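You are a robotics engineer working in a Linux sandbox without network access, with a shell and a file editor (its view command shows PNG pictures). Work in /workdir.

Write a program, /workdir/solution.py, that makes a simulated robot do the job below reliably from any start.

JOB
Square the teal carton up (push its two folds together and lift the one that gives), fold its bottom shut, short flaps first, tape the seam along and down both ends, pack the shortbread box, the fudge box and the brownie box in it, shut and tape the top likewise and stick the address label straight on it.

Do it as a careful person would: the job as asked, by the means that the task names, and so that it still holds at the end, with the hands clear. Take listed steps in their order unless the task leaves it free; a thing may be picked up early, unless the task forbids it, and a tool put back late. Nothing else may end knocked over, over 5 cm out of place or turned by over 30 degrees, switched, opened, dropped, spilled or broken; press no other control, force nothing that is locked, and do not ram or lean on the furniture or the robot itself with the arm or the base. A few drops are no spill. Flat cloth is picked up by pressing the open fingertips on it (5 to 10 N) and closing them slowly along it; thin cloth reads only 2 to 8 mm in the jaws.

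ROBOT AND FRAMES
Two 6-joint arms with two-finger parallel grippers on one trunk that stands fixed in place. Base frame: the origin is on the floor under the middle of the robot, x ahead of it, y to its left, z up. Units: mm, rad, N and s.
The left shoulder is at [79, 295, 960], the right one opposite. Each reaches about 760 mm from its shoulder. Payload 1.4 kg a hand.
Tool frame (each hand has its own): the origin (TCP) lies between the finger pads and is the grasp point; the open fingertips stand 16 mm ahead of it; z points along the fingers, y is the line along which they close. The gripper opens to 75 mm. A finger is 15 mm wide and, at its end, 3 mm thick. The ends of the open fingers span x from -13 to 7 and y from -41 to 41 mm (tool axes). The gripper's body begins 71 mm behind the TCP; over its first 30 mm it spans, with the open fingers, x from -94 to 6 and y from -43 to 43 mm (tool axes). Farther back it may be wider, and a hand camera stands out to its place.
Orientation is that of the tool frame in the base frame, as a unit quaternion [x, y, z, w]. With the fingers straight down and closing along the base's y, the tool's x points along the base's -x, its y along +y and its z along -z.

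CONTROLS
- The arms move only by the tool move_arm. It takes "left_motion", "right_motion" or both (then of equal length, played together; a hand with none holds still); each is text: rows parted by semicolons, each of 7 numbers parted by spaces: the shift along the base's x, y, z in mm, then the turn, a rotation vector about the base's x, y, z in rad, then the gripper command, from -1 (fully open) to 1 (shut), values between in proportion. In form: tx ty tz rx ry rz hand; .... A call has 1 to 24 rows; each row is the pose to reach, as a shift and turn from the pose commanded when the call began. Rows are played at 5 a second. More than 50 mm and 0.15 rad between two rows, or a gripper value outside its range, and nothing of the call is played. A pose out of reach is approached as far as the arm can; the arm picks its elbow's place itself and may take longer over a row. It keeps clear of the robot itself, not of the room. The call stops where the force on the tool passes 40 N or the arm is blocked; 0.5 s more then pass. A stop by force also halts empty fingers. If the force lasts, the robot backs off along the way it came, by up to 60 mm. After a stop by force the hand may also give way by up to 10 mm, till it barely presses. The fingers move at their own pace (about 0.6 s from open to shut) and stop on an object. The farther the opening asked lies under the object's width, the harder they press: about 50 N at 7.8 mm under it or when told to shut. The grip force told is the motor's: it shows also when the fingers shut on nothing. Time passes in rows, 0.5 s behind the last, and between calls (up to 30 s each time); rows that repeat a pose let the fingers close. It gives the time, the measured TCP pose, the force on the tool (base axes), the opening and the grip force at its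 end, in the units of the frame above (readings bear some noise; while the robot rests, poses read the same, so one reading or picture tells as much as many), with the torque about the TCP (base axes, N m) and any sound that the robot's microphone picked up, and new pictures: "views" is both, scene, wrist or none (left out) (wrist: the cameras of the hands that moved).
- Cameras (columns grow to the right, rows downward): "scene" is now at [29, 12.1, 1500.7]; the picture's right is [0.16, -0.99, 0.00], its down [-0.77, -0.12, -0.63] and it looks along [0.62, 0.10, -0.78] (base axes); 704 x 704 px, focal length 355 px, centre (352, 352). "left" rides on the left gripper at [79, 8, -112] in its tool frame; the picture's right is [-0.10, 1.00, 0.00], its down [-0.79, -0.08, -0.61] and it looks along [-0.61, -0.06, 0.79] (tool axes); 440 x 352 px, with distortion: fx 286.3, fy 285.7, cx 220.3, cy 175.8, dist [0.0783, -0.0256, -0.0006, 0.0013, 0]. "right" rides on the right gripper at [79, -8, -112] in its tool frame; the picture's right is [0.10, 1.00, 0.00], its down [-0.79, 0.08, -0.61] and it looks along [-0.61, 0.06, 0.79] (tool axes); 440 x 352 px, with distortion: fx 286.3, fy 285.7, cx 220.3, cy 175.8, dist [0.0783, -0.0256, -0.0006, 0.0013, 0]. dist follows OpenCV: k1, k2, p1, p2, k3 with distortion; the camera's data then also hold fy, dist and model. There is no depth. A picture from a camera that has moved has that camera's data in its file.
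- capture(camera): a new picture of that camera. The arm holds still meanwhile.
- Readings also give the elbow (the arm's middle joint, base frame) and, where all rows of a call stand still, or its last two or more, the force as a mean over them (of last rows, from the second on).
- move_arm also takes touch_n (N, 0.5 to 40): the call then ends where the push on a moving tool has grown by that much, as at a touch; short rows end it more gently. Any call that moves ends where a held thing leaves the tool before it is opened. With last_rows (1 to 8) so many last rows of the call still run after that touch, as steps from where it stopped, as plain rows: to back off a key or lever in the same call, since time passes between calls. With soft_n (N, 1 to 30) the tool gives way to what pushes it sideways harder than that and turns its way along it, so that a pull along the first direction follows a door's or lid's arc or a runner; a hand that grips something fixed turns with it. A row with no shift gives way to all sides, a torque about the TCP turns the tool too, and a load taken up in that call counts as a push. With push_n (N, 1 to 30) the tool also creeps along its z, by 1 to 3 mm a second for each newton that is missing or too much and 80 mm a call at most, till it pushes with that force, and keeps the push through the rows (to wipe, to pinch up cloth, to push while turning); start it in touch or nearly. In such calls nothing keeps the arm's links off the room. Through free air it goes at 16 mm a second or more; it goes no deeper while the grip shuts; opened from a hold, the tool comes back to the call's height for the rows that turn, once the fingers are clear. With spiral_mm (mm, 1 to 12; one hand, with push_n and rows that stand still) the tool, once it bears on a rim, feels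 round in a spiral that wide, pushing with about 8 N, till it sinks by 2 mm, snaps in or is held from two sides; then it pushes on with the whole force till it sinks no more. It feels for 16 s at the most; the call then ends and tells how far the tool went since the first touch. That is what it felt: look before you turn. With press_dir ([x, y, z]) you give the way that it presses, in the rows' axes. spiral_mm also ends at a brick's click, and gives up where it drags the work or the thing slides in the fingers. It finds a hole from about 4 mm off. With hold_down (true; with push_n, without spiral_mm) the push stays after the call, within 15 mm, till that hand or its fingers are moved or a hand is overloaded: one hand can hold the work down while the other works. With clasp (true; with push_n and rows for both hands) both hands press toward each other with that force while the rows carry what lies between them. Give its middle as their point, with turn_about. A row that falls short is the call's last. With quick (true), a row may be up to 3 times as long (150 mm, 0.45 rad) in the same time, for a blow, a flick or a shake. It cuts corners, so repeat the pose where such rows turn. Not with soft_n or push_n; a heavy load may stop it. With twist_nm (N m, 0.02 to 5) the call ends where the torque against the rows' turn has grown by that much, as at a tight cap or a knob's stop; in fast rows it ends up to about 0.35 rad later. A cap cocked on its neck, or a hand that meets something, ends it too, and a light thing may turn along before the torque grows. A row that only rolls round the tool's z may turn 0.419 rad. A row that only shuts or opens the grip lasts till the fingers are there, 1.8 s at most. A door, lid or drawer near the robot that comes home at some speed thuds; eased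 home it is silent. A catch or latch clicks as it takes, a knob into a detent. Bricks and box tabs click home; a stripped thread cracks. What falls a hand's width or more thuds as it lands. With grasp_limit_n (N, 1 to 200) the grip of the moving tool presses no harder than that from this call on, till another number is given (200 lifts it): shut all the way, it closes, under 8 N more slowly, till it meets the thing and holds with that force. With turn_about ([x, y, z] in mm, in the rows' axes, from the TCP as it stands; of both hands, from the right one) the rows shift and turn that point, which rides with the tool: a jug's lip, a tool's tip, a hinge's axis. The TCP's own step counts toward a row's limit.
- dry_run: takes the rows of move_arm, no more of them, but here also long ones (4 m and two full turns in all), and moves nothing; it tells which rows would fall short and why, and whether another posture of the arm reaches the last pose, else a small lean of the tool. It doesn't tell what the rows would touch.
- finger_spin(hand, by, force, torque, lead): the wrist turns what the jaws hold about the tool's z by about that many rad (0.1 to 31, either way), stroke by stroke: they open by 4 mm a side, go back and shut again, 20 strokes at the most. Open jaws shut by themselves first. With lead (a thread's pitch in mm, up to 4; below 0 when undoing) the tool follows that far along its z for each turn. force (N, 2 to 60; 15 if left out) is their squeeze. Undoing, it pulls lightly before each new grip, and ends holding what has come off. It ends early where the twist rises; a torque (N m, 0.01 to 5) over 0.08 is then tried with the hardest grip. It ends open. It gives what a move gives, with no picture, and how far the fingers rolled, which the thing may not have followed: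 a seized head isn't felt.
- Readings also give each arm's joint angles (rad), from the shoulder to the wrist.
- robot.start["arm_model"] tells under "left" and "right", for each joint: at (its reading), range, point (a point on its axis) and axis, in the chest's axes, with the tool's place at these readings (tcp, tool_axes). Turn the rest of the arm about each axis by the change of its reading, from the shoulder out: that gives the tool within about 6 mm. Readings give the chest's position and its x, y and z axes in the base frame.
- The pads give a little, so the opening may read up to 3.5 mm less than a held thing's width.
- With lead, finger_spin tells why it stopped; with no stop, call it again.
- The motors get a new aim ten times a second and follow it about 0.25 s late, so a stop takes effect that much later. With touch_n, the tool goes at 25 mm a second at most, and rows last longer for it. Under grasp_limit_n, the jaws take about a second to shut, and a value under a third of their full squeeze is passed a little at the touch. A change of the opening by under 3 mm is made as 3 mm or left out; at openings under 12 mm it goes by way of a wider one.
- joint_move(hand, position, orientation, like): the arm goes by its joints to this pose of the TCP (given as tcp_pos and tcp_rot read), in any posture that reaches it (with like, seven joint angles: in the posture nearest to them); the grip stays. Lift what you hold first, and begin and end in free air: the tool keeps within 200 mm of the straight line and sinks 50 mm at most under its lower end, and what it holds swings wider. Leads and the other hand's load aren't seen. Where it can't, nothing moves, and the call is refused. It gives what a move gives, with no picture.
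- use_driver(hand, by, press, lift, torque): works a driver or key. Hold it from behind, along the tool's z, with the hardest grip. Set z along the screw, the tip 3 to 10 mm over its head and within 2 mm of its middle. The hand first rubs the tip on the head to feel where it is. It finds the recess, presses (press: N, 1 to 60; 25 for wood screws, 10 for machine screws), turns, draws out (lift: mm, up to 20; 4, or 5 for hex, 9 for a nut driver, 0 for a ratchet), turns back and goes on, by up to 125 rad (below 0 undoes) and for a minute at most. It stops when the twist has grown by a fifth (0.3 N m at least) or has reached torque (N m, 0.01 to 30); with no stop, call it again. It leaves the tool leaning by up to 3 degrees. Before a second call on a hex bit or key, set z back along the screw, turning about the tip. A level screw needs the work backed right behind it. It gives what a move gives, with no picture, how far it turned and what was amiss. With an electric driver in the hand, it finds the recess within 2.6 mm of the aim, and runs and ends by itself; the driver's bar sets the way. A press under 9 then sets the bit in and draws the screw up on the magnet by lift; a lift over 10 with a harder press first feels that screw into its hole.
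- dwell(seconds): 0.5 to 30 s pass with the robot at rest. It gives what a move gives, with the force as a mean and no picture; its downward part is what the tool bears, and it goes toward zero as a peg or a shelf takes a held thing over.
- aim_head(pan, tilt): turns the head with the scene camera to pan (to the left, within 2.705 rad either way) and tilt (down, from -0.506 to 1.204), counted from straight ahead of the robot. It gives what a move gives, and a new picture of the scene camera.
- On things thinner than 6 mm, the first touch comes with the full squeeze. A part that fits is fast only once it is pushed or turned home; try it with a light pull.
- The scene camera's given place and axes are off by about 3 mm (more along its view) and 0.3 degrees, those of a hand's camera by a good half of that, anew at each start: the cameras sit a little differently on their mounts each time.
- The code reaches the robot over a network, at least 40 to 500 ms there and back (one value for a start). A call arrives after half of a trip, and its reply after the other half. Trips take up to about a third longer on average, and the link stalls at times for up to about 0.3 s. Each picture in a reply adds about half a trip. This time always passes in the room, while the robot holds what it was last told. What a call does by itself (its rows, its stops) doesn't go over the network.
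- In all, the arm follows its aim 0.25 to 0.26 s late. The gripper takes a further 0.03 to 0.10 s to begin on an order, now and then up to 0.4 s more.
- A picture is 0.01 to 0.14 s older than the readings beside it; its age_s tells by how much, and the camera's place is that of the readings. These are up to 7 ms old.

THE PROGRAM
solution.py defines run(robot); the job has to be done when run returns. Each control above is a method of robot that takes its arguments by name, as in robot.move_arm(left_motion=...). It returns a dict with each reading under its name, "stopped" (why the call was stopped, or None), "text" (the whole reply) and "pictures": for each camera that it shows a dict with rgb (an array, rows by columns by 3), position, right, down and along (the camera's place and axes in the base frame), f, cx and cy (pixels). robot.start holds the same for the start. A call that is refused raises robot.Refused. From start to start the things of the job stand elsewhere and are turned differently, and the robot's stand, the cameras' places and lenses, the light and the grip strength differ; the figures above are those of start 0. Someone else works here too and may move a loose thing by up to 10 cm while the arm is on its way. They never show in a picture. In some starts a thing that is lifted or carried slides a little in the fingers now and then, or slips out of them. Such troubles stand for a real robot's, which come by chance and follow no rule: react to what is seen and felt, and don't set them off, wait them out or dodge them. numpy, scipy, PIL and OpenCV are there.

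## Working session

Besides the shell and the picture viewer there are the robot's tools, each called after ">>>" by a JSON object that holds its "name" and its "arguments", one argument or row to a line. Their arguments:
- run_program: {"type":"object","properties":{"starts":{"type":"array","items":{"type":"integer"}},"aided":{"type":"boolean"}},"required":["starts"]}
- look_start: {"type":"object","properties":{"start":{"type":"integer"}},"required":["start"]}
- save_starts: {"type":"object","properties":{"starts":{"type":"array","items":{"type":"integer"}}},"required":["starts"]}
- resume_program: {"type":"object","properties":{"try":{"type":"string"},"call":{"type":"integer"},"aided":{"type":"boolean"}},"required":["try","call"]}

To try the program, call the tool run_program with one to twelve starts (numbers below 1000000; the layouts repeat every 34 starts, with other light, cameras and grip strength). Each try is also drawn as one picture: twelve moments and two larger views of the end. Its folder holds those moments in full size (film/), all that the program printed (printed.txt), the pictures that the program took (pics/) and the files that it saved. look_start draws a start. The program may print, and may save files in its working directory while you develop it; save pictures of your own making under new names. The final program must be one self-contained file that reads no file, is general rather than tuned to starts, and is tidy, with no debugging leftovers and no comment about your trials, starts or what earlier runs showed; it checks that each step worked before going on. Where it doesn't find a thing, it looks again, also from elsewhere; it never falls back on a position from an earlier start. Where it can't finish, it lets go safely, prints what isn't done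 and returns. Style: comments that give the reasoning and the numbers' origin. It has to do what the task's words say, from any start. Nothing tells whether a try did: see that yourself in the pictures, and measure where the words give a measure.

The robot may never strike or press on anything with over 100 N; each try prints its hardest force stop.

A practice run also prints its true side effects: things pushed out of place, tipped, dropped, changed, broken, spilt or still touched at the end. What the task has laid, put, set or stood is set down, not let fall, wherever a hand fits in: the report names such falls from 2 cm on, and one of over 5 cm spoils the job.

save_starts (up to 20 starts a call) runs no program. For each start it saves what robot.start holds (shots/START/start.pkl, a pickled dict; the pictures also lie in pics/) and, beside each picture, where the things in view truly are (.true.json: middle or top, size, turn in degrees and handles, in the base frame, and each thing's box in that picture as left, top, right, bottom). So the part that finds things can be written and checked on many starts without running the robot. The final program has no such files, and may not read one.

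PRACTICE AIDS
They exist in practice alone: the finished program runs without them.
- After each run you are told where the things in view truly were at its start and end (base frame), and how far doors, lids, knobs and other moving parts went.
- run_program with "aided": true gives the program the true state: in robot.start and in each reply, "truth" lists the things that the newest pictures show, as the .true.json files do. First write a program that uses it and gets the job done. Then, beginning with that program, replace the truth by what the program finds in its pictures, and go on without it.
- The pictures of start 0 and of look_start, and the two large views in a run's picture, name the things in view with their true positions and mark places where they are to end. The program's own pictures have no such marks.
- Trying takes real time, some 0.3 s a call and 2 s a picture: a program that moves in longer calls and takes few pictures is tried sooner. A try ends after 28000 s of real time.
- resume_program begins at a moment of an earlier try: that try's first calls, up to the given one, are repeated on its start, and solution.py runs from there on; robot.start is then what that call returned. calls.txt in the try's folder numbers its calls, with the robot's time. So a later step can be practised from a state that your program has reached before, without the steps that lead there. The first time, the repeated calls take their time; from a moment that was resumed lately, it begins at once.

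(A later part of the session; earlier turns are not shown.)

```bash
cd /workdir; cat v2/f_tape.py; cat v2/i_run.py
```

```text
# ------------------------------------------------------------------ taping

ROLLER = 12.0
GUN_BALLS = vec([[x, 29, 0, 19] for x in (-280, -250, -220, -190)] + [[0, 0, z, 13] for z in (-17, 17)] + [[-40, 22, 0, 30]]
                + [[-113 + 25 * np.cos(a), 58 + 25 * np.sin(a), 0, 38] for a in rad(np.arange(0, 360, 60))])


def gun_grip(lean, way, along):
    """Fingertips and tool axes, in the gun's axes, for a grip on its handle; way 1 has the camera toward the nose."""
    return vec(along - 235, 29, -17), axes(vec(np.sin(lean), 0, -np.cos(lean)), x=way * X)


GRIP_POINT, GRIP_AXES = gun_grip(rad(10), 1, 52)


def gun_key(roller, G, force=ZERO):
    p, R = roller + G @ GRIP_POINT, G @ GRIP_AXES
    return Key(p, R, 0, force, cross(roller - p, force) / 1000, GUN_WEIGHT, (GUN_CENTRE - GRIP_POINT) @ GRIP_AXES)


def gun_held():
    return np.column_stack([(GUN_BALLS[:, :3] - GRIP_POINT) @ GRIP_AXES, GUN_BALLS[:, 3]])


def pivot_keys(place, to, way, lean):
    """The gun is turned and slid where it lies."""
    p, R = gun_grip(lean, way, 40)
    return [Key(roller + G @ p + 3 * Z, G @ R) for roller, G in (gun_at(*now) for now in np.linspace(place, to, 9))]


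def plan_pivot(place, to, blocks):
    def margins(way, v):
        keys = [k.but(width=48) for k in pivot_keys(place, to, way, *v)[::4]]
        return np.r_[rate({'right': keys + [k.but(70 * Z) for k in keys[::2]]}, blocks, spare=40), 40 - 30 * abs(v[0])]
    way, v, margin = best_of(margins, [(way, [0], [-0.6], [0.6]) for way in (1, -1)], 25)
    return pivot_keys(place, to, way, *v), margin


STATION = vec(470, -130)  # where both arms reach the standing carton best


def work_place(place, blocks):
    """The wrist can't roll to the working grip until the gun's nose points well to the left; a far gun comes nearer too."""
    def worth(to):
        key = gun_key(*gun_at(*to))
        nose = min(b.distance(gun_at(*to)[0]) for b in blocks) - 10
        return merit(np.r_[rate({'right': [key, key.but(100 * Z)]}, blocks, spare=40), nose]) - norm((to - place) * (0.08, 0.08, 8))
    # It also makes way for the carton, by 90 mm at most: the table goes on for at least 115 mm beyond it.
    ys = np.maximum(np.minimum(place[1] + vec(0, 35, 70), STATION[1] - 295), place[1] - 90)
    return max((vec(place[0] - x, y, yaw) for x in (0, 35, 70) for y in set(ys) for yaw in rad(np.arange(35, 100, 8))), key=worth)


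def gun_axes(ahead, pitch):
    """The gun standing on its roller; at a pitch over a right angle its handle leans ahead."""
    nose, side = ahead * np.cos(pitch) - Z * np.sin(pitch), cross(Z, ahead)
    return np.column_stack([nose, cross(side, nose), side])


def lid(c):
    """The middle of the seam on a standing carton whose upper flaps are shut."""
    return c.middle + (RIM['long'] + CARD / 2) * Z


WALL = LONG / 2 + CARD + ROLLER  # from the middle of the seam to the roller on an end wall
LEG = 50.0  # of tape down each end
LAST_PITCH = rad(146)  # at less than 135 degrees the blade meets the far wall


def tape_axes(c):
    """x along the seam, toward the left end, and z up."""
    return axes(Z, x=-c.R[:, 0])


def tape_key(c, at, pitch, force=ZERO):
    """The roller at a place and with a force, both in the seam's axes."""
    F = tape_axes(c)
    return gun_key(lid(c) + F @ at, gun_axes(F[:, 0], pitch), F @ force)


def long_edges(c):
    """Where the free edges of the near and the far long flap stand, across the seam."""
    return vec([side * ((SHORT + CARD) / 2 - FLAP * np.sin(c.flaps[upper_end(c), wall])) for side, wall in zip((-1, 1), long_walls(c))])


def seam_key(c, dip, angle):
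    """The left hand's fingertips, one on each long flap 60 mm from its crease, near the left end; at first they are centred on the gap."""
    aside = np.interp(angle, rad([40, 64]), (long_edges(c).mean(), 0))
    p = lid(c) - 60 * c.R[:, 0] + aside * cross(Z, c.R[:, 0]) + (60 * np.cos(angle) + 7 * np.cos(dip)) * Z
    width = min(75, SHORT + CARD - 120 * np.sin(angle))
    return Key(p, axes(heading(c.yaw, dip), y=cross(Z, c.R[:, 0])), width, -14 * np.sin(angle) * Z)


def plan_seam(c, things):
    def keys(dip):
        return [seam_key(c, dip, angle) for angle in rad([40, 52, 64, 76, 90])]
    return keys(max(rad([50, 46, 42, 38, 34]), key=lambda dip: 20 * dip + min(15, rate({'left': keys(dip)}, things).min())))


def steady_key(c, v):
    """The left hand presses on the far flap, clear of the gun."""
    along, aside, turn, dip, roll = v
    z = heading(c.yaw + turn, dip)
    R = axes(z, y=cross(Z, z)) @ spin(2, roll)
    return Key(lid(c) - along * c.R[:, 0] + aside * cross(Z, c.R[:, 0]) + R @ (np.clip(3 * R[2], -1, 1) * (7, 3, 0)), R, 0, -13 * Z)


def plan_steady(c, things):
    keys = [tape_key(c, vec(x, 0, z), pitch, -4 * Z) for x, z, pitch in ((0, ROLLER, rad(118)), (WALL + 10, 18, LAST_PITCH), (WALL, -LEG, LAST_PITCH))]
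    body, gun = [c.body()], gun_held()

    def margins(_, v):
        key = steady_key(c, v)
        hand = arm_balls('left', solve('left', [key])[0], np.zeros(1))[0]
        gap = min((cdist(k.p + gun[:, :3] @ k.R.T, hand) - RADII - gun[:, 3:]).min() for k in keys)
        return np.r_[rate({'left': [key] * 3, 'right': keys}, things, lambda i: body, 25), gap]
    choices = [(None, [70, 55, -0.55, 0.55, roll], [20, 40, -1.2, 0.45, -2], [80, 58, 0.3, 1.3, 2]) for roll in (-1.3, -0.5, 0.3)]
    _, v, margin = best_of(margins, choices, 150)
    return steady_key(c, v), margin


class Roller:
    """Leads the gun's roller by the joints' readings, in the seam's axes, and listens to the tape."""

    def __init__(self, arms, c):
        self.arms, self.c = arms, c
        self.offset, self.heard = np.zeros(3), ''

    def place(self):
        tip, R = self.arms.pose('right')
        return (tip - R @ GRIP_AXES.T @ GRIP_POINT - lid(self.c)) @ tape_axes(self.c)

    def has_heard(self, sound):
        """Whether that sound was made since the last time of asking."""
        heard, self.heard = self.heard, ''
        return sound in heard

    def insist(self, step, **paths):
        """While the tape joins gun and carton there is no way back, so a move that was stopped is made again."""
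        arms = self.arms
        for left in (2, 1, 0):
            try:
                return arms.move(step, **paths)
            except Trouble as trouble:
                if not left or arms.opening('right') < 15:
                    raise
                if isinstance(trouble, Short):
                    # The robot keeps its arms apart by their commanded poses, and that of the left arm rises as it presses less.
                    arms.move(step, left=arms.goal['left'].but(force=arms.goal['left'].force / 2))
            finally:
                self.heard += ''.join(line for line in arms.reading['text'].splitlines() if line.startswith('heard'))

    def go(self, x, z, pitch, force=ZERO, free='', step=8):
        """What the roller misses across the seam, and along the axes named free, is made up for in the next move."""
        aim = vec(x, 0, z)
        self.insist(step, right=tape_key(self.c, aim + self.offset, pitch, force))
        self.offset -= 0.6 * (self.place() - aim) * ['x' in free, True, 'z' in free]


def taped(view, c):
    """Whether both ends and the middle of the seam look less teal than the flaps beside them."""
    def teal(x, ys):
        return view.amount('teal', [lid(c) + tape_axes(c) @ vec(x + dx, y, 0) for dx in (-15, 0, 15) for y in ys])
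    return all(teal(x, (-8, 0, 8)) < 0.15 + 0.5 * teal(x, (-52, -44, 44, 52)) for x in (-80, 0, 80))


# ---------------------------------------------------------------- labelling

LABEL_ASIDE = 42.0  # from the seam, on the flap toward the robot, as the leaflet shows it
# The fingertips' way as the label is laid: back from where its far end is to lie, and up from the lid.
LAYING = ((61, 70), (61, 52), (62, 44), (68, 35), (73, 24), (77, 12), (78, 5))


def pinch_key(label, side, dip):
    """The jaws above and below the label's overhanging end, 12 mm in."""
    return Key(label.at(-33, 0, -2), axes(heading(azimuth(label.R[:, 0]), dip), x=side * label.R[:, 1]), 26)


def peel_keys(label, key):
    return [key.but(label.R @ vec(shift), width=0) for shift in ((-5, 0, 10), (-10, 0, 25), (-30, 0, 55), (-50, 0, 75))]


def label_place(c):
    return Block(lid(c) - LABEL_ASIDE * cross(Z, c.R[:, 0]), spin(2, c.yaw), (90, 56, 0.3))


def lay_keys(c, side, way):
    """The label hangs from the jaws; its far end sticks first, and the rest is lowered without slack."""
    place = label_place(c)
    R = axes(heading(c.yaw, rad(30)), x=side * place.R[:, 1])
    return [Key(place.at(45 - back, 0, up), R) for back, up in way]


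def plan_label(label, c, things):
    def margins(side, v):
        key = pinch_key(label, side, *v)
        return np.r_[rate({'left': [key.but(-40 * key.R[:, 2]), key, peel_keys(label, key)[-1]]}, things + [c.body()], spare=30),
                     rate({'left': lay_keys(c, side, LAYING[::6])}, things, lambda i: [c.body()], 30), 30 - 60 * abs(v[0] - 0.42)]
    side, v, margin = best_of(margins, [(side, [0.42], [0.25], [0.55]) for side in (1, -1)], 20)
    return side, v[0], margin


def press_keys(points, turns, width, force, v):
    """The fingertips side by side on level surfaces, pressing down; the hand turns with the thing it presses on."""
    way, dip = v
    R = axes(heading(way, dip), y=heading(way + np.pi / 2))
    return [Key(p + 7 * np.cos(dip) * Z, spin(2, turn) @ R, width, force) for p, turn in zip(points, turns)]


def plan_press(points, turns, width, blocks, ways, hands=HANDS):
    """The hand and its keys for pressing on these points; ways are the ranges of the azimuths in which it may point."""
    def margins(hand, v):
        keys = press_keys(points[::len(points) - 1], turns[::len(turns) - 1], width, -6 * Z, v)
        return np.r_[rate({hand: keys + [k.but(40 * Z, force=ZERO) for k in keys]}, blocks, spare=25, table=False), 30 * v[1]]
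    choices = [(hand, [(low + high) / 2, dip], [low, 0.6], [high, 1.5]) for hand in hands for low, high in ways for dip in (0.85, 1.3)]
    hand, v, margin = best_of(margins, choices, 50)
    return hand, press_keys(points, turns, width, ZERO, v), margin


def run(robot):
    job = Job(robot)
    steps = job.steps()
    try:
        while steps:
            steps[0][1]()
            del steps[0]
        print('done')
    except Exception as trouble:  # whatever went wrong, the hands have to let go
        print('stopped: %s\nnot done: %s' % (trouble, ', '.join(name for name, _ in steps)))
        for safe_end in (job.let_go, job.park):
            with suppress(Exception):
                safe_end()
```

```bash
cd /workdir; cat v2/b_arms.py
```

```text
# ------------------------------------------------------------------ motion
# The joints are springs with dry friction. Both were measured from the readings:
# a row is commanded beyond its aim by the friction's lag and by the deflection
# that makes the wanted force, so forces need no sensor.

STIFFNESS = vec(80, 80, 80, 10, 10, 10)  # N m / rad
LAG = vec(4.5, 13, 10, 11, 9, 8) / 1000  # rad


class Short(Trouble):
    """A row was not played to its end."""


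class Key:
    """A pose to pass, the jaws' opening there, and the force (N) and torque (N m) to exert.

    weight (N) is what the hand carries besides, at centre in the tool's axes.
    """

    weight, centre = 0.0, ZERO

    def __init__(self, p, R, width=0.0, force=ZERO, torque=ZERO, weight=0.0, centre=ZERO):
        self.p, self.R, self.width = vec(p), R, float(width)
        self.force, self.torque, self.weight, self.centre = vec(force), vec(torque), weight, centre

    def load(self):
        lift = self.weight * Z
        return np.concatenate([self.force + lift, self.torque + cross(self.R @ self.centre, lift) / 1000])

    def but(self, shift=ZERO, **changes):
        return Key(**{**vars(self), 'p': self.p + shift, **changes})

    def towards(self, other, part):
        mix = {k: v + (getattr(other, k) - v) * part for k, v in vars(self).items() if k != 'R'}
        return Key(R=from_vector(to_vector(other.R @ self.R.T) * part) @ self.R, **mix)


def solve(hand, keys):
    """Joint angles at the keys, those to command for the keys' forces, and the room left to the limits."""
    q, room = inverse(hand, vec([k.p for k in keys]), vec([k.R for k in keys]))
    load = vec([k.load() for k in keys])
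    if not load.any():
        return q, q, room
    aim = q + (jacobian(hand, q) @ load[..., None])[..., 0] / STIFFNESS
    # The elbow must not be commanded through the stretched posture, at 0.24 rad.
    limit = np.minimum(np.minimum(aim - RANGE[:, 0], RANGE[:, 1] - aim).min(-1), aim[:, 2] - 0.35)
    return q, aim, np.minimum(room, limit)


class Arms:
    """Both arms, moved in true poses: the readings are corrected by the joints' zero errors."""

    def __init__(self, robot):
        self.robot = robot
        self.reading = dict(robot.start)
        self.zero = {h: np.zeros(6) for h in HANDS}
        self.bias = {h: np.zeros(6) for h in HANDS}
        self.commanded, self.goal, self.drift = {}, {}, {}
        self.stopped = []  # the hands that were stopped since they were last at rest
        for hand in HANDS:
            self.restart(hand, self.opening(hand))

    def restart(self, hand, width):
        """Take the measured pose as the commanded one, as the robot does after a stop."""
        R = Rotation.from_quat(self.reading[hand + '_tcp_rot']).as_matrix()
        self.commanded[hand] = vec(self.reading[hand + '_tcp_pos']), R
        self.goal[hand] = Key(*self.pose(hand), width)
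        self.drift[hand] = np.zeros(6)

    def resume(self, hand):
        """In free air after a stop: the pose that the robot then took is not told, so it is given a known one."""
        p, R = self.commanded[hand]
        self.stopped = [other for other in self.stopped if other != hand]
        with suppress(self.robot.Refused):
            self.note(self.robot.joint_move(hand=hand, position=p.tolist(), orientation=Rotation.from_matrix(R).as_quat().tolist(),
                                            like=list(self.reading[hand + '_joint angles'])))

    def note(self, reply):
        self.reading.update(reply)
        return reply

    def read_joints(self, hand):
        j, s = self.reading[hand + '_joint angles'], SIDE[hand]
        return vec(-s * j[0], j[1], j[3], j[4], s * (j[5] - np.pi / 2), -s * j[6])

    def joints(self, hand):
        return self.read_joints(hand) + self.zero[hand]

    def pose(self, hand):
        return forward(hand, self.joints(hand))

    def opening(self, hand):
        return self.reading[hand + '_grip_width']

    def push(self, hand):
        """The force at the fingertips, from how far the joints are sprung; the wrist's tell it best."""
        q, aim, _ = solve(hand, [self.goal[hand]])
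        torque = STIFFNESS * (aim[0] - self.joints(hand))
        doubt = STIFFNESS * LAG
        return np.linalg.lstsq(jacobian(hand, q[0])[:, :3] / doubt[:, None], torque / doubt, rcond=None)[0]

    def wait(self, seconds):
        self.note(self.robot.dwell(seconds=seconds))

    def rows(self, hand, keys):
        """TCP poses to command for the keys, and which way each joint's friction then acts."""
        q, aim, room = solve(hand, [self.goal[hand]] + keys)
        if room[1:].min() < min(room[0], 0) - 0.02:
            raise Trouble('a pose is out of the %s arm\'s reach' % hand)
        drift = [self.drift[hand]]
        for change in np.diff(q, axis=0):
            drift.append(np.clip(drift[-1] + change / 0.003, -1, 1))
        aim = aim[1:] - self.zero[hand] + self.bias[hand] + vec(drift[1:]) * LAG
        p, R = forward(hand, np.clip(aim, RANGE[:, 0] + 0.01, RANGE[:, 1] - 0.01))
        return p - AHEAD * R[..., 2], R, drift[1:]

    def move(self, step=35.0, options=None, **paths):
        """Take one or both hands through their keys, in step with each other, at most step mm a row."""
        paths = {h: [p] if isinstance(p, Key) else list(p) for h, p in paths.items()}
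        count = max(map(len, paths.values()))
        paths = {h: [self.goal[h]] + p + p[-1:] * (count - len(p)) for h, p in paths.items()}
        pieces = np.ones(count)
        for keys in paths.values():
            for i, (a, b) in enumerate(zip(keys, keys[1:])):
                pieces[i] = max(pieces[i], norm(b.p - a.p) / step, norm(to_vector(b.R @ a.R.T)) * 300 / step,
                                norm(b.force - a.force) / 2.5, abs(b.width - a.width) / 20)
        paths = {h: [a.towards(b, (j + 1) / n) for a, b, n in zip(keys, keys[1:], np.ceil(pieces - 1e-6))
                     for j in range(int(n))] for h, keys in paths.items()}
        rows = {h: list(zip(*self.rows(h, keys), keys)) for h, keys in paths.items()}
        self.keep_within_limits(rows)
        for first in range(0, len(next(iter(rows.values()))), 24):
            self.play({h: r[first:first + 24] for h, r in rows.items()}, options or {})

    def keep_within_limits(self, rows):
        """Halve the rows that would pass move_arm's 50 mm or 0.15 rad."""
        i = 0
        while i < len(next(iter(rows.values()))):
            before = {h: r[i - 1][:2] if i else self.commanded[h] for h, r in rows.items()}
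            steps = {h: (r[i][0] - before[h][0], to_vector(r[i][1] @ before[h][1].T)) for h, r in rows.items()}
            if all(norm(shift) < 49 and norm(turn) < 0.148 for shift, turn in steps.values()):
                i += 1
                continue
            for h, (shift, turn) in steps.items():
                rows[h].insert(i, (before[h][0] + shift / 2, from_vector(turn / 2) @ before[h][1]) + rows[h][i][2:])

    def play(self, rows, options):
        motion = {}
        for hand, part in rows.items():
            p0, R0 = self.commanded[hand]
            lines = [(*(p - p0), *to_vector(R @ R0.T), np.clip(1 - k.width / 37.5, -1, 1)) for p, R, _, k in part]
            motion[hand + '_motion'] = ';'.join(' '.join('%.4f' % v for v in line) for line in lines)
        reply = self.note(self.robot.move_arm(**motion, **options))
        short = re.findall(r'(\w+) hand out of reach.*?row (\d+).*?short by ([\d.]+) mm and ([\d.]+) rad', reply['text'])
        for hand, part in rows.items():
            part = [self.commanded[hand]] + part[:min([int(row) for _, row, *_ in short], default=24)]
            (p0, R0, *_), (p, R, self.drift[hand], self.goal[hand]) = part[-2:]
            # A row that falls short is the call's last, and stays commanded as far as it got.
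            turn = to_vector(R0 @ R.T)
            back = min(1, sum((float(mm) + 300 * float(angle)) / (norm(p0 - p) + 300 * norm(turn) + 0.1) for h, _, mm, angle in short if h == hand))
            self.commanded[hand] = p + back * (p0 - p), from_vector(back * turn) @ R
            if reply['stopped']:
                self.restart(hand, self.goal[hand].width)
                self.stopped.append(hand)
        if reply['stopped']:
            raise Trouble(reply['stopped'])
        if short:
            raise Short(next(line for line in reply['text'].splitlines() if 'out of reach' in line))

    def jaws(self, hand, width, **options):
        """Open or shut one hand where it is, and give the fingers time to arrive."""
        self.move(options=options, **{hand: [self.goal[hand].but(width=width)] * 3})

    def settle(self, *hands):
        """In free air, take out what the joints still miss of their goal."""
        for hand in hands:
            miss = solve(hand, [self.goal[hand]])[0][0] - self.joints(hand)
            self.bias[hand] = np.clip(self.bias[hand] + 0.7 * miss, -0.03, 0.03)


# ---------------------------------------------------------------- planning

# The robot's column, plate and shoulders, as large as dry_run shows it to take them, less 8 mm.
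BODY = [Block((0, 0, 1200), np.eye(3), (110, 110, 700)), Block((0, 0, 849), np.eye(3), (340, 960, 30))] + [
    Block(shoulder(hand), np.eye(3), (120, 110, 200)) for hand in HANDS]


def clearance(balls, blocks, spare=0.0):
    """Least gap between the arm and the blocks, sparing the first mm of the fingers."""
    keep = BEHIND >= spare
    gaps = [(b.distance(balls[..., keep, :]) - RADII[keep]).min() for b in blocks]
    # A sheet of card may pass between the balls: then there are some close to both of its faces.
    for sheet in (b for b, gap in zip(blocks, gaps[:]) if b.size[2] < 5 and gap < 16):
        local = (balls - sheet.middle) @ sheet.R
        inset = (sheet.size[:2] / 2 - abs(local[..., :2])).min(-1)
        gaps.append(-np.minimum(*[np.where(abs(local[..., 2] - side) < 9, inset, -99).max(-1) for side in (-9, 9)]).max())
    return min(gaps, default=99.0)


def rate(paths, blocks, work=None, spare=20.0, table=True):
    """Margins (mm) of hands' paths: to joint limits (100 mm a rad), things, the work and each other.

    work(i) gives the blocks that are being handled, as they stand at key i.
    """
    margins, aimed = [], []
    for hand, keys in paths.items():
        q, aim, room = solve(hand, keys)
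        width = vec([k.width for k in keys])
        balls = arm_balls(hand, q, width)
        margins += [100 * room.min(), clearance(balls, blocks + BODY)]
        if table:
            margins.append((balls[..., 2] - RADII - TABLE)[:, BEHIND >= spare].min() + 10)
        if work:
            margins.append(min(clearance(b, work(i), spare) for i, b in enumerate(balls)) + 10)
        # The robot keeps its arms apart by their commanded poses, not by the true ones.
        aimed.append((balls, balls if aim is q else arm_balls(hand, aim, width)))
        # It takes an arm for blocked that stays some 120 mm behind its command.
        margins.append(125 - norm(aimed[-1][1] - balls)[:, 0].max())
    if len(aimed) == 2:
        margins.append(min(arm_gap(a, b) for a, b in zip(*aimed)) - 15)
    return vec(margins)


def merit(margins):
    """A soft minimum, so that every narrow margin counts and none beyond some 40 mm does."""
    return -8 * np.logaddexp.reduce(-np.append(margins, 45) / 8)


def best(margins_of, first, low, high, rounds=250):
    """The numbers within bounds that give the widest margins, by a random climb from a first guess."""
    rng = np.random.default_rng(0)
    low, high = vec(low), vec(high)
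    x = np.clip(vec(first), low, high)
    top = merit(margins_of(x))
    for i in range(rounds):
        if top > 33:
            break
        width = (high - low) * 0.35 * 0.15 ** (i / rounds) * (rng.random(len(x)) < max(0.4, 1.5 / len(x)))
        trial = np.clip(x + width * rng.standard_normal(len(x)), low, high)
        value = merit(margins_of(trial)) if width.any() else top
        if value > top:
            x, top = trial, value
    return x, margins_of(x)


def best_of(margins_of, choices, rounds=80, tried=3):
    """The best of several ways, each given as (way, first guess, low, high); the most promising are refined."""
    choices = sorted(choices, key=lambda choice: -merit(margins_of(choice[0], vec(choice[1]))))
    found = []
    for way, *bounds in choices[:tried]:
        found.append((way, *best(lambda v: margins_of(way, v), *bounds, rounds)))
        if merit(found[-1][2]) > 25:
            break
    return max(found, key=lambda plan: merit(plan[2]))


def route(hand, start, goal, blocks, held=None, other=None):
    """Joint angles along a clear way from one key to another, or None.

    held are balls (tool axes: x, y, z, radius) of what the hand carries, other the balls of the other arm.
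    """
    (q0, q1), _, _ = solve(hand, [start, goal])
    radii = RADII if held is None else np.r_[RADII, held[:, 3]]

    def gaps(q):
        balls = arm_balls(hand, q, np.full(len(q), max(start.width, goal.width)))
        if held is not None:
            p, R = forward(hand, q)
            balls = np.concatenate([balls, p[:, None] + held[:, :3] @ R.transpose(0, 2, 1)], 1)
        d = [balls[..., 2] - TABLE] + [b.distance(balls) for b in blocks + BODY]
        if other is not None:
            d.append((cdist(balls.reshape(-1, 3), other) - RADII).min(1).reshape(len(q), -1) - 15)
        return (np.min(d, 0) - radii).min(1), balls

    def through(vias):
        stops = [q0] + vias + [q1]
        counts = [2 + int(abs((b - a) * (550, 550, 400, 300, 250, 200)).max() / 25) for a, b in zip(stops, stops[1:])]
        q = np.vstack([q0] + [np.linspace(a, b, n)[1:] for a, b, n in zip(stops, stops[1:], counts)])
        gap, balls = gaps(q)
        gone = np.r_[0, np.cumsum(norm(np.diff(balls, axis=0)).max(1))]
        # Near its two ends the way may be as narrow as they are.
        spare = gap - np.minimum(30, np.minimum(gap[0] + 0.15 * gone, gap[-1] + 0.15 * (gone[-1] - gone)) - 3)
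        return spare.min(), q, gone, vias, spare.argmin(), np.searchsorted(np.cumsum(vec(counts) - 1), spare.argmin())

    def near(key, shift):
        q, room = inverse(hand, key.p + shift, key.R)
        return [q] if room > 0.03 else []

    def varied(q, spread, lift):
        q = q + rng.normal(0, spread, 6) - rng.uniform(0, lift) * vec(0, 1, 0, 0, 0, 0)
        return np.clip(q, np.maximum(RANGE[:, 0] + 0.1, (-9, -9, 0.6, -9, -9, -9)), RANGE[:, 1] - 0.1)

    rng = np.random.default_rng(1)
    tries = [[]] + [near(start, h * Z) + near(goal, h * Z) for h in (60, 130)]
    tries += [near(start, -h * start.R[:, 2]) + near(goal, -h * goal.R[:, 2]) for h in (50, 100)]
    found = None
    for i in range(400):
        if i < len(tries):
            vias = tries[i]
        elif i < 70:
            ends = [near(k, rng.normal(0, 35, 3) + rng.uniform(0, 90) * Z - rng.uniform(0, 70) * k.R[:, 2]) for k in (start, goal)]
            vias = ends[0] + [varied((q0 + q1) / 2, 0.25, 0.6)] * (rng.random() < 0.6) + ends[1]
        else:  # the best way so far is bent where it is narrowest
            _, q, _, vias, narrowest, leg = found
            size = rng.uniform(0.03, 0.25)
            vias = vias[:leg] + [varied(q[narrowest], size, size)] + vias[leg:]
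            if len(vias) > 1 and rng.random() < len(vias) / 6:
                del vias[rng.choice([k for k in (leg - 1, leg + 1) if 0 <= k < len(vias)])]
        way = through(vias)
        if found is None or way[0] > found[0]:
            found = way
        if found[0] >= -i / 40:
            break
    return found[1:3] if found[0] > -14 else None


def travel(arms, blocks, held=None, step=42.0, **goals):
    """Take hands through free air to their goals: together where they keep apart, else one by one."""
    held = held or {}

    def balls(hand, key):
        return arm_balls(hand, solve(hand, [key])[0], vec([key.width]))[0]

    def keys(hand, way, count=None):
        q, gone = way
        count = count or 1 + int(gone[-1] / step)
        parts = np.arange(1, count + 1) / count
        p, R = forward(hand, np.column_stack([np.interp(parts * gone[-1], gone, j) for j in q.T]))
        return [arms.goal[hand].towards(goals[hand], f).but(p=a, R=b) for f, a, b in zip(parts, p, R)]

    if len(goals) == 2:
        ways = {h: route(h, arms.goal[h], goals[h], blocks, held.get(h)) for h in HANDS}
        if all(ways.values()) and not held:
            count = 1 + int(max(w[1][-1] for w in ways.values()) / step)
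            paths = {h: keys(h, ways[h], count) for h in HANDS}
            gap = [arm_gap(*([balls(h, paths[h][i])] for h in HANDS)) for i in range(count)]
            if min(gap) > min(40, gap[0] - 3, gap[-1] - 3):
                return arms.move(step=49, **paths)
    for order in (list(goals), list(goals)[::-1])[:len(goals)]:
        now, ways = dict(arms.goal), {}
        for hand in order:
            other = HANDS[hand == 'left']
            ways[hand] = route(hand, now[hand], goals[hand], blocks, held.get(hand), balls(other, now[other]))
            now[hand] = goals[hand]
        if all(ways.values()) and (len(goals) == 1 or arm_gap([balls(order[0], goals[order[0]])], [balls(order[1], arms.goal[order[1]])]) > 15):
            for hand in order:
                arms.move(step=49, **{hand: keys(hand, ways[hand])})
            return None
    raise Trouble('no clear way for the arm')
```

```bash
cd /workdir; cat v2/e_steps.py
```

```text
# ------------------------------------------------------------ squaring up

def flap_hand(c, dip, skew, side):
    """The right hand pointing along the back wall's bottom flap when that is raised by dip.

    Its camera is on the right, unless the carton is turned so far left that the wrist can't roll there.
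    """
    along = c.R @ vec(0, np.cos(dip), -np.sin(dip))
    return axes(along * np.cos(skew) - c.R[:, 0] * np.sin(skew), x=c.R[:, 0] * side)


def lower_finger(p, R, width, force=ZERO):
    """The key that puts the tip of the lower finger at p."""
    return Key(p + R[:, 1] * np.sign(R[2, 1]) * width / 2, R, width, force)


PRY_X = -77.0  # along the back wall's flap, from its middle: here the front wall's flap lies flat beneath it, 5 mm lower
GRIP_X, GRIP_REACH = -10.0, 25.0


def crease(c, x=GRIP_X):
    return c.at(*(c.rise + (x, -RIM['long'], CARD / 2)))


def raised(c, dip):
    """Unit vectors out along the back wall's bottom flap, and off its outer face."""
    return c.R @ vec(0, -np.cos(dip), np.sin(dip)), c.R @ vec(0, np.sin(dip), np.cos(dip))


def flap_edge(c, angle, x=PRY_X):
    out, off = raised(c, angle)
    return crease(c, x) + FLAP * out - CARD / 2 * off


def flap_key(c, dip, skew, side, x=GRIP_X, reach=GRIP_REACH, width=0.0):
    return Key(crease(c, x) + reach * raised(c, dip)[0], flap_hand(c, dip, skew, side), width)


def pick_flap_keys(c, v, side):
    """The left hand holds the flat carton down; the right lifts the upper flap's edge, bends it and takes it."""
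    turn, dip, lift, x, y = v
    z = heading(turn, dip)
    hold = Key(c.at(x, y, CARD), axes(z, y=cross(Z, z)), 75)
    R = flap_hand(c, lift, 0, side)
    right = [lower_finger(flap_edge(c, 0) + 12 * c.R[:, 1] + 60 * Z, R, PRY_WIDTH)]
    right += [lower_finger(flap_edge(c, angle) + 5 * R[:, 2], R, PRY_WIDTH, 5 * Z + 2.5 * c.R[:, 1]) for angle in (0, rad(35))]
    right += [flap_key(c, angle, 0, side, PRY_X, 55).but(torque=-LONG_NM * c.R[:, 0]) for angle in (lift, rad(60))]
    right += [flap_key(c, lift, 0, side, PRY_X, reach, 44) for reach in (55, 84)]
    return {'left': [hold.but(60 * Z)] + [hold.but(force=-HOLD_N * Z - c.R[:, 1])] * 6, 'right': right}


def entry_keys(c, lift, skew, side):
    """The jaws slide over the raised flap, and close in as they near the table."""
    now = -c.flaps[BOTTOM, 'back']
    way = (now, 92, 50), (now, 68, 50), (0.8 * now + 0.2 * lift, 48, 40), ((now + lift) / 2, GRIP_REACH, 22), (lift, GRIP_REACH, 0)
    return [flap_key(c, angle, skew, side, reach=reach, width=width).but(R=flap_hand(c, lift, skew, side)) for angle, reach, width in way]


RAISED, ENOUGH = rad(34), rad(22)  # how far the flap stays up after prying, and how far it has to for the jaws
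HOLD_N = 13.0
PRY_WIDTH = 36.0
LONG_NM = 0.4


def swing_stages(c, v):
    """The carton as the left fold is pushed toward the right one and that rises."""
    shears = np.linspace(max(c.shear, rad(4)), rad(104), 11)
    parts = np.clip(shears / rad(80) - 0.3, 0, 1)
    shifts = np.outer(parts - parts[0], c.R @ vec(v[5], v[6], 0))
    return [c.but(x=c.x + x, y=c.y + y, shear=shear) for shear, (x, y, _) in zip(shears, shifts)]


def swing_keys(c, v, side):
    turn, dip0, dip1, lift, skew = v[:5]
    left, right = [], []
    for now in swing_stages(c, v):
        wall = c.R @ now.rise / SHORT
        push = (5 - 1.1 * now.shear) * cross(c.R[:, 1], wall)
        z = heading(turn, dip0 + (dip1 - dip0) * min(1, now.shear / rad(80)))
        left.append(Key(now.at(-LONG / 2, -20, 0) + 28 * wall - 5 * unit(push), axes(z, x=cross(z, Z)), 0, push))
        key = flap_key(now, lift, skew, side)
        right.append(key.but(force=-push, torque=cross(left[-1].p - key.p, -push) / 1000))
    return {'left': left, 'right': right}


def overbend_stages(c):
    return [c.but(shear=s) for s in np.linspace(c.shear, rad(135), 4)]


def overbend_keys(c, lift, skew, side):
    keys = []
    for now in overbend_stages(c):
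        key, force = flap_key(now, lift, skew, side), -5 * Z - c.R[:, 0] * (now.shear < rad(125))
        keys.append(key.but(force=force, torque=cross(now.at(-70, -RIM['long'], 0) - key.p, force) / 1000))
    return keys


def with_flap(c, dip):
    return c.but(flaps={**c.flaps, (BOTTOM, 'back'): -dip})


def camera_side(c):
    return 1 if inverse('right', crease(c), flap_hand(c, rad(55), 0, 1))[1] > 0.15 else -1


def plan_pry(c, things):
    def margins(v):
        keys = pick_flap_keys(c, v, camera_side(c))
        # Held far to the side of the wedge the carton would turn, held far behind it, tip up.
        return np.r_[rate(keys, things, table=False), 24 + v[3] / 3, 22 - v[4] / 2, 90 - 85 * v[2]]
    v, margin = best(margins, [*rad([-100, 46, 45]), 20, -10], [*rad([-115, 44, 35]), -30, -30], [*rad([-40, 85, 55]), 25, 20])
    return pick_flap_keys(c, v, camera_side(c)), v[2], margin


def plan_swing(c, things):
    side = camera_side(c)

    def margins(v):
        stages = swing_stages(c, v)
        keys = {h: k[::2] for h, k in swing_keys(c, v, side).items()}
        bent = overbend_stages(stages[-1])
        walls = np.vstack([s.panels()[name].corners() for s in bent[1::2] for name in ('left', (TOP, 'left'), (BOTTOM, 'left'))])
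        return np.r_[rate(keys, things, lambda i: [stages[2 * i].panels()[n] for n in ('left', (BOTTOM, 'left'), (BOTTOM, 'front'))], 35),
                     rate({'right': entry_keys(c, *v[3:5], side)[:1] + overbend_keys(stages[-1], *v[3:5], side)[1::2]}, things),
                     min(b.distance(walls).min() for b in things), v[5] - 25, 50 - abs(v[6]) / 2]
    swing, margin = best(margins, [*rad([-70, 70, 42, 35, 0]), 70, 0], [*rad([-100, 38, 28, 28, -30]), 0, 0], [*rad([-35, 85, 70, 50, 30]), 100, 40])
    return swing, side, margin


# ------------------------------------------------------------- standing up

def hanging(c, key):
    """Corners of a carton held by its flap, in the tool's axes."""
    return (np.vstack([b.corners() for b in c.blocks()]) - key.p) @ key.R


def stand_keys(c, key, to, dip, skew, side):
    """Half a turn of the wrist swings the carton from lying to hanging by its flap, with that end up."""
    flap = with_flap(to, 0.7 * dip).panels()[BOTTOM, 'back']
    along = -flap.R[:, 1]
    R = axes(along * np.cos(skew) - to.R[:, 0] * np.sin(skew), x=to.R[:, 0] * side)
    end = Key(flap.at(0, GRIP_REACH - FLAP / 2, 0) + GRIP_X * to.R[:, 0], R)
    corners = np.vstack([hanging(with_flap(c, dip), key), hanging(with_flap(c, dip - rad(25)), key)])
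    q0, q1 = solve('right', [key, end])[0]
    keys = [key.but(25 * Z)]
    for part in np.linspace(0, 1, 9):
        R = forward('right', q0 + (q1 - q0) * part)[1]
        p = key.p + (end.p - key.p) * part
        p[2] = TABLE + 20 - (corners @ R[2]).min()
        keys.append(Key(p, R, 0, Z))
    return keys + [end.but(force=-2 * Z)], corners


# ------------------------------------------------------------ turning over

CLASP = 7.0  # N; the carton weighs 1 N, and still swivels freely between two fingertips at this force
PIVOT = vec(0, 0, -50)  # where the short walls are clasped, from their middle in the carton's own axes


def clasp_key(c, hand, pivot, v):
    """A corner of the shut fingertips on the short wall on the hand's own side."""
    turn, dip, roll = v[:3] if hand == 'left' else v[3:]
    inward = SIDE[hand] * c.R[:, 0]
    z = heading(azimuth(inward) + turn, dip)
    R = axes(z, y=cross(Z, z)) @ spin(2, roll)
    return Key(pivot - (LONG / 2 + CARD) * inward + R @ (np.clip(inward @ R * 3, -1, 1) * (7, 3, 0)), R, 0, CLASP * inward)


def lay_down_keys(c, to, v):
    """Lifted between two fingertips near its front wall, the carton tilts onto its back wall by its own weight.

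    The edge on which it tilts is 180 mm from the fingertips, and hardly leaves the table.
    """
    start, end = [now.middle + now.R @ PIVOT for now in (c, to)]
    over = vec(*(end - 30 * cross(Z, to.R[:, 0]))[:2], TABLE + 192)
    paths = {}
    for hand in HANDS:
        keys = [clasp_key(now, hand, p, v) for now, p in ((c, start), (to, over), (to, end - 3 * Z))]
        first, last = [[k.but(-gap * unit(k.force), force=ZERO) for gap in (25, 0)] for k in keys[::2]]
        paths[hand] = first + [keys[0], keys[1].but(weight=0.5), keys[2]] + last[::-1]
    return paths


def plan_lay_down(c, to, things):
    # The ends of the carton sweep discs about the fingertips, which the hands keep off.
    def margins(_, v):
        keys = {h: [k[i] for i in (0, 2, 3, 4, 6)] for h, k in lay_down_keys(c, to, v).items()}
        middles = (keys['left'][i].p / 2 + keys['right'][i].p / 2 for i in range(5))
        swept = [[Block(m, spin(2, now.yaw), (LONG + 2 * CARD, 300, 300))] for m, now in zip(middles, (c, c, to, to, to))]
        slant = [abs(k[1].R[:, :2].T @ unit(k[1].force)).min() for k in keys.values()]
        return np.r_[rate(keys, things, swept.__getitem__, 30), 150 * min(slant)]
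    firsts = [[0.3, 0.55, 0, -1.0, 0.65, roll] for roll in (0.4, 1.0, 1.6)]
    _, v, margin = best_of(margins, [(None, first, [-0.7, 0.2, -1.8, -1.4, 0.2, -1.8], [0.7, 1.0, 1.8, 0.3, 1.2, 1.8]) for first in firsts], 150)
    return lay_down_keys(c, to, v), margin


def upright_keys(c, to, name, v, side):
    """A lying carton is taken by its upper flap, turned just above the table and stood on it.

    A level hand would have its wrist on the robot's plate, so it begins with a part of the turn.
    """
    aside, skew, begun = v
    grip = grip_key(c, name, c.flaps[name], 44, aside, skew, side)
    corners = np.vstack([b.corners() for b in c.blocks()]) - c.middle
    keys = []
    for part in np.linspace(begun, 1, 7):
        turn = from_vector(part * to_vector(to.R @ c.R.T))
        middle = vec(*(c.middle + part * (to.middle - c.middle))[:2], TABLE + 14 - (corners @ turn[2]).min())
        keys.append(Key(middle + turn @ (grip.p - c.middle), turn @ grip.R, weight=1.0, centre=(c.middle - grip.p) @ grip.R))
    first, last = grip.but(R=keys[0].R, width=50), keys[-1].but(-14 * Z, weight=0, width=30)
    entry = first.but(45 * c.panels()[name].R[:, 1] - 15 * grip.R[:, 2])
    return [entry, first, first.but(8 * Z, width=0)] + keys + [last.but(width=0, force=-1.5 * Z), last, last.but(70 * Z)]


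def plan_upright(c, to, things):
    name = TOP, 'front'
    others = [[b for panel, b in now.panels().items() if panel != name] for now in (c, to)]

    def margins(way, v):
        keys = upright_keys(c, to, name, v, way[1])
        return np.r_[rate({way[0]: keys[:2] + keys[-2:]}, things, lambda i: others[i // 2], 30), rate({way[0]: keys[3:10:2]}, things), 45 - 100 * v[2]]
    ranges = [([aside * s, -skew * s, 0.15], [-50, min(0, -1.1 * s), 0], [50, max(0, -1.1 * s), 0.24]) for s in (1, -1) for aside, skew in ((20, 0.6), (0, 0.9))]
    (hand, side), v, margin = best_of(margins, [((h, s), *r) for h in HANDS for s in (1, -1) for r in ranges], 50)
    return hand, upright_keys(c, to, name, v, side), margin, v


# ---------------------------------------------------------------- folding

def long_walls(c):
    """Of a standing carton, the wall toward the robot and the one away from it."""
    return ('front', 'back') if c.turns == 1 else ('back', 'front')


def folded(c, walls, angle):
    return c.but(flaps={**c.flaps, **{(upper_end(c), wall): angle for wall in walls}})


def on_flap(c, wall, angle, reach, aside):
    """A point on the outer face of an upper flap that is folded by angle, and the face's normal."""
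    flap = folded(c, [wall], angle).panels()[upper_end(c), wall]
    across = c.R[:, 0] if wall in ('front', 'back') else cross(Z, c.R[:, 0])
    return flap.at(0, reach - FLAP / 2, CARD / 2) + aside * across, flap.R[:, 2]


def grip_key(c, name, angle, reach, aside, skew, side):
    """The fingers on both faces of a flap that is folded by angle, pointing at its crease."""
    flap = c.but(flaps={**c.flaps, name: angle}).panels()[name]
    across, along = flap.R[:, 0], flap.R[:, 1]
    R = axes(across * np.sin(skew) - along * np.cos(skew), x=across * side)
    return Key(flap.at(aside, reach - FLAP / 2, 0), R)


def bend_keys(c, wall, v, side):
    """A flap is bent by turning the hand that grips it: that puts no sideways force on the light carton."""
    aside, skew, end = v
    name, short = (upper_end(c), wall), wall in HANDS
    keys = [grip_key(c, name, angle, 52, aside, skew, side) for angle in np.linspace(c.flaps[name], end, 6)]
    hinge = unit(cross(*[c.but(flaps={**c.flaps, name: a}).panels()[name].R[:, 1] for a in (0, 1)]))
    rest = grip_key(c, name, 0.58 * end, 52, aside, skew, side)
    # Enough weight is put on the wall below for the crease's torque not to tip the carton.
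    down, wall_top = -(2.5 if short else 5) * Z, c.panels()[wall].middle
    torque = (SHORT_NM if short else LONG_NM) * hinge
    return ([keys[0].but(-55 * keys[0].R[:, 2], width=40), keys[0].but(width=40), keys[0]]
            + [k.but(force=down, torque=torque + (not short) * cross(wall_top - k.p, down) / 1000) for k in keys[1:]]
            + [rest, rest.but(width=30), rest.but(-55 * rest.R[:, 2], width=30)])


def plan_bend(c, wall, things, rounds=80):
    others = [b for name, b in c.panels().items() if name != (upper_end(c), wall)]
    if wall in HANDS:
        ranges = [([-30 * skew, skew, rad(48)], [-30, -0.9, rad(42)], [30, 0.9, rad(60)]) for skew in (-0.6, 0, 0.6)]
    else:  # a long flap is taken by a corner, so far askew that the gripper's body passes beyond the other one's end
        ranges = [([84 * s, -1.2 * s, rad(75)], [84 * s, min(-1.14 * s, -1.5 * s), rad(74)], [84 * s, max(-1.14 * s, -1.5 * s), rad(76)]) for s in (1, -1)]

    def margins(way, v):
        keys = bend_keys(c, wall, v, way[1])
        return np.r_[rate({way[0]: [keys[i] for i in (0, 1, 5, 6, 7)]}, things, lambda i: others, 30), (v[2] - rad(25)) * 80]
    (hand, side), v, margin = best_of(margins, [((h, s), *r) for h in HANDS for s in (1, -1) for r in ranges], rounds)
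    return hand, side, margin, v


SHORT_NM = 0.25
LEVER = 55.0
OVERBENT = rad(142)  # a flap springs back to 0.6 of the angle at which it was held


def short_key(c, hand, angle, push, v, lever=LEVER):
    """A fingertip on the short flap on the hand's own side."""
    turn0, turn1, dip0, dip1, roll, aside = v[:6] if hand == 'left' else v[6:]
    inward, part = SIDE[hand] * c.R[:, 0], np.clip((angle - rad(30)) / (OVERBENT - rad(30)), 0, 1)
    p, normal = on_flap(c, hand, angle, lever, aside)
    z = heading(azimuth(inward) + SIDE[hand] * (turn0 + (turn1 - turn0) * part), dip0 + (dip1 - dip0) * part)
    R = axes(z, x=-inward) @ spin(2, SIDE[hand] * roll)
    # The flap trails the aim, and a push that leans toward the crease would slide the tip there.
    way = -on_flap(c, hand, angle - rad(18), lever, aside)[1]
    # In a carton that has sprung out of square the flaps would land on the long walls' rims: they are steered between them.
    steer = np.clip((np.pi / 2 - c.shear) / rad(10), 0, 0.55) * np.interp(angle, rad([50, 75, 115, 135]), (0, 1, 1, 0))
    return Key(p + R @ (np.clip(normal @ R * 3, -1, 1) * (7, 3, 0)), R, 0, push * (way + steer * cross(Z, inward)))


def short_state(c, hand, tip):
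    """How far a short flap is folded if this fingertip lies on it, and how far from the crease that is."""
    inward = SIDE[hand] * c.R[:, 0]
    offset = tip - c.middle + (LONG + CARD) / 2 * inward - RIM['short'] * Z
    return np.arctan2(offset @ inward, offset[2]) + 5 / LEVER, np.hypot(offset @ inward, offset[2])


def plan_short(c, things, rounds=300):
    """Both short flaps are pushed in at once, so that the light carton stays where it is."""
    fixed = [b for name, b in c.panels().items() if name in HANDS or name in ((upper_end(c), 'front'), (upper_end(c), 'back'))]

    def margins(v):
        keys = {h: [short_key(c, h, a, SHORT_NM * 1000 / LEVER, v) for a in (rad(30), rad(70), rad(105), OVERBENT)] for h in HANDS}
        return np.r_[rate(keys, things, lambda i: fixed, 15), [10 + 100 * solve(h, [short_key(c, h, 0, 0, v)])[2][0] for h in HANDS]]
    # The first guesses come from a long search for cartons at the station.
    first = [-0.1, -0.1, 0.61, 1.19, 1.6, 10, 1.19, 0.7, 0.61, 1.12, -0.5, 7] if c.turns == 1 else [-0.1, -0.5, 0.61, 1.15, 1.64, 10, 1, 0.57, 0.93, 1.08, -0.5, 10]
    return best(margins, first, [-0.5, -0.6, rad(35), rad(62), -0.6, -30] * 2, [1.3, 1.5, rad(70), rad(88), 1.7, 15] * 2, rounds)


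def drag_keys(c, to, wall, v, side):
    """A standing carton is drawn to another place by one of its upper flaps."""
    name = upper_end(c), wall
    stages = [c.but(yaw=c.yaw + (to.yaw - c.yaw) * part).moved_to(c.middle + (to.middle - c.middle) * part) for part in np.linspace(0, 1, 5)]
    keys = [grip_key(now, name, c.flaps[name], 40, *v, side) for now in stages]
    first, last = keys[0].but(width=40), keys[-1].but(width=30)
    return [first.but(-65 * first.R[:, 2]), first, keys[0]] + [k.but(5 * Z) for k in keys] + [keys[-1], last, last.but(-65 * last.R[:, 2])], stages


def plan_drag(c, to, things, rounds=40):
    def margins(way, v):
        hand, wall, side = way
        keys, stages = drag_keys(c, to, wall, v, side)
        others = [[b for name, b in now.panels().items() if name != (upper_end(c), wall)] for now in stages[::4]]
        return rate({hand: [keys[i] for i in (0, 1, -2, -1)]}, things, lambda i: others[i // 2], 30)
    ways = [(h, w, s) for h in HANDS for w in WALLS for s in (1, -1) if abs(c.flaps[upper_end(c), w]) < rad(50)]
    (hand, wall, side), v, margin = best_of(margins, [(way, [0, 0], [-25, -0.7], [25, 0.7]) for way in ways], rounds)
    return hand, drag_keys(c, to, wall, v, side)[0], margin, v
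```

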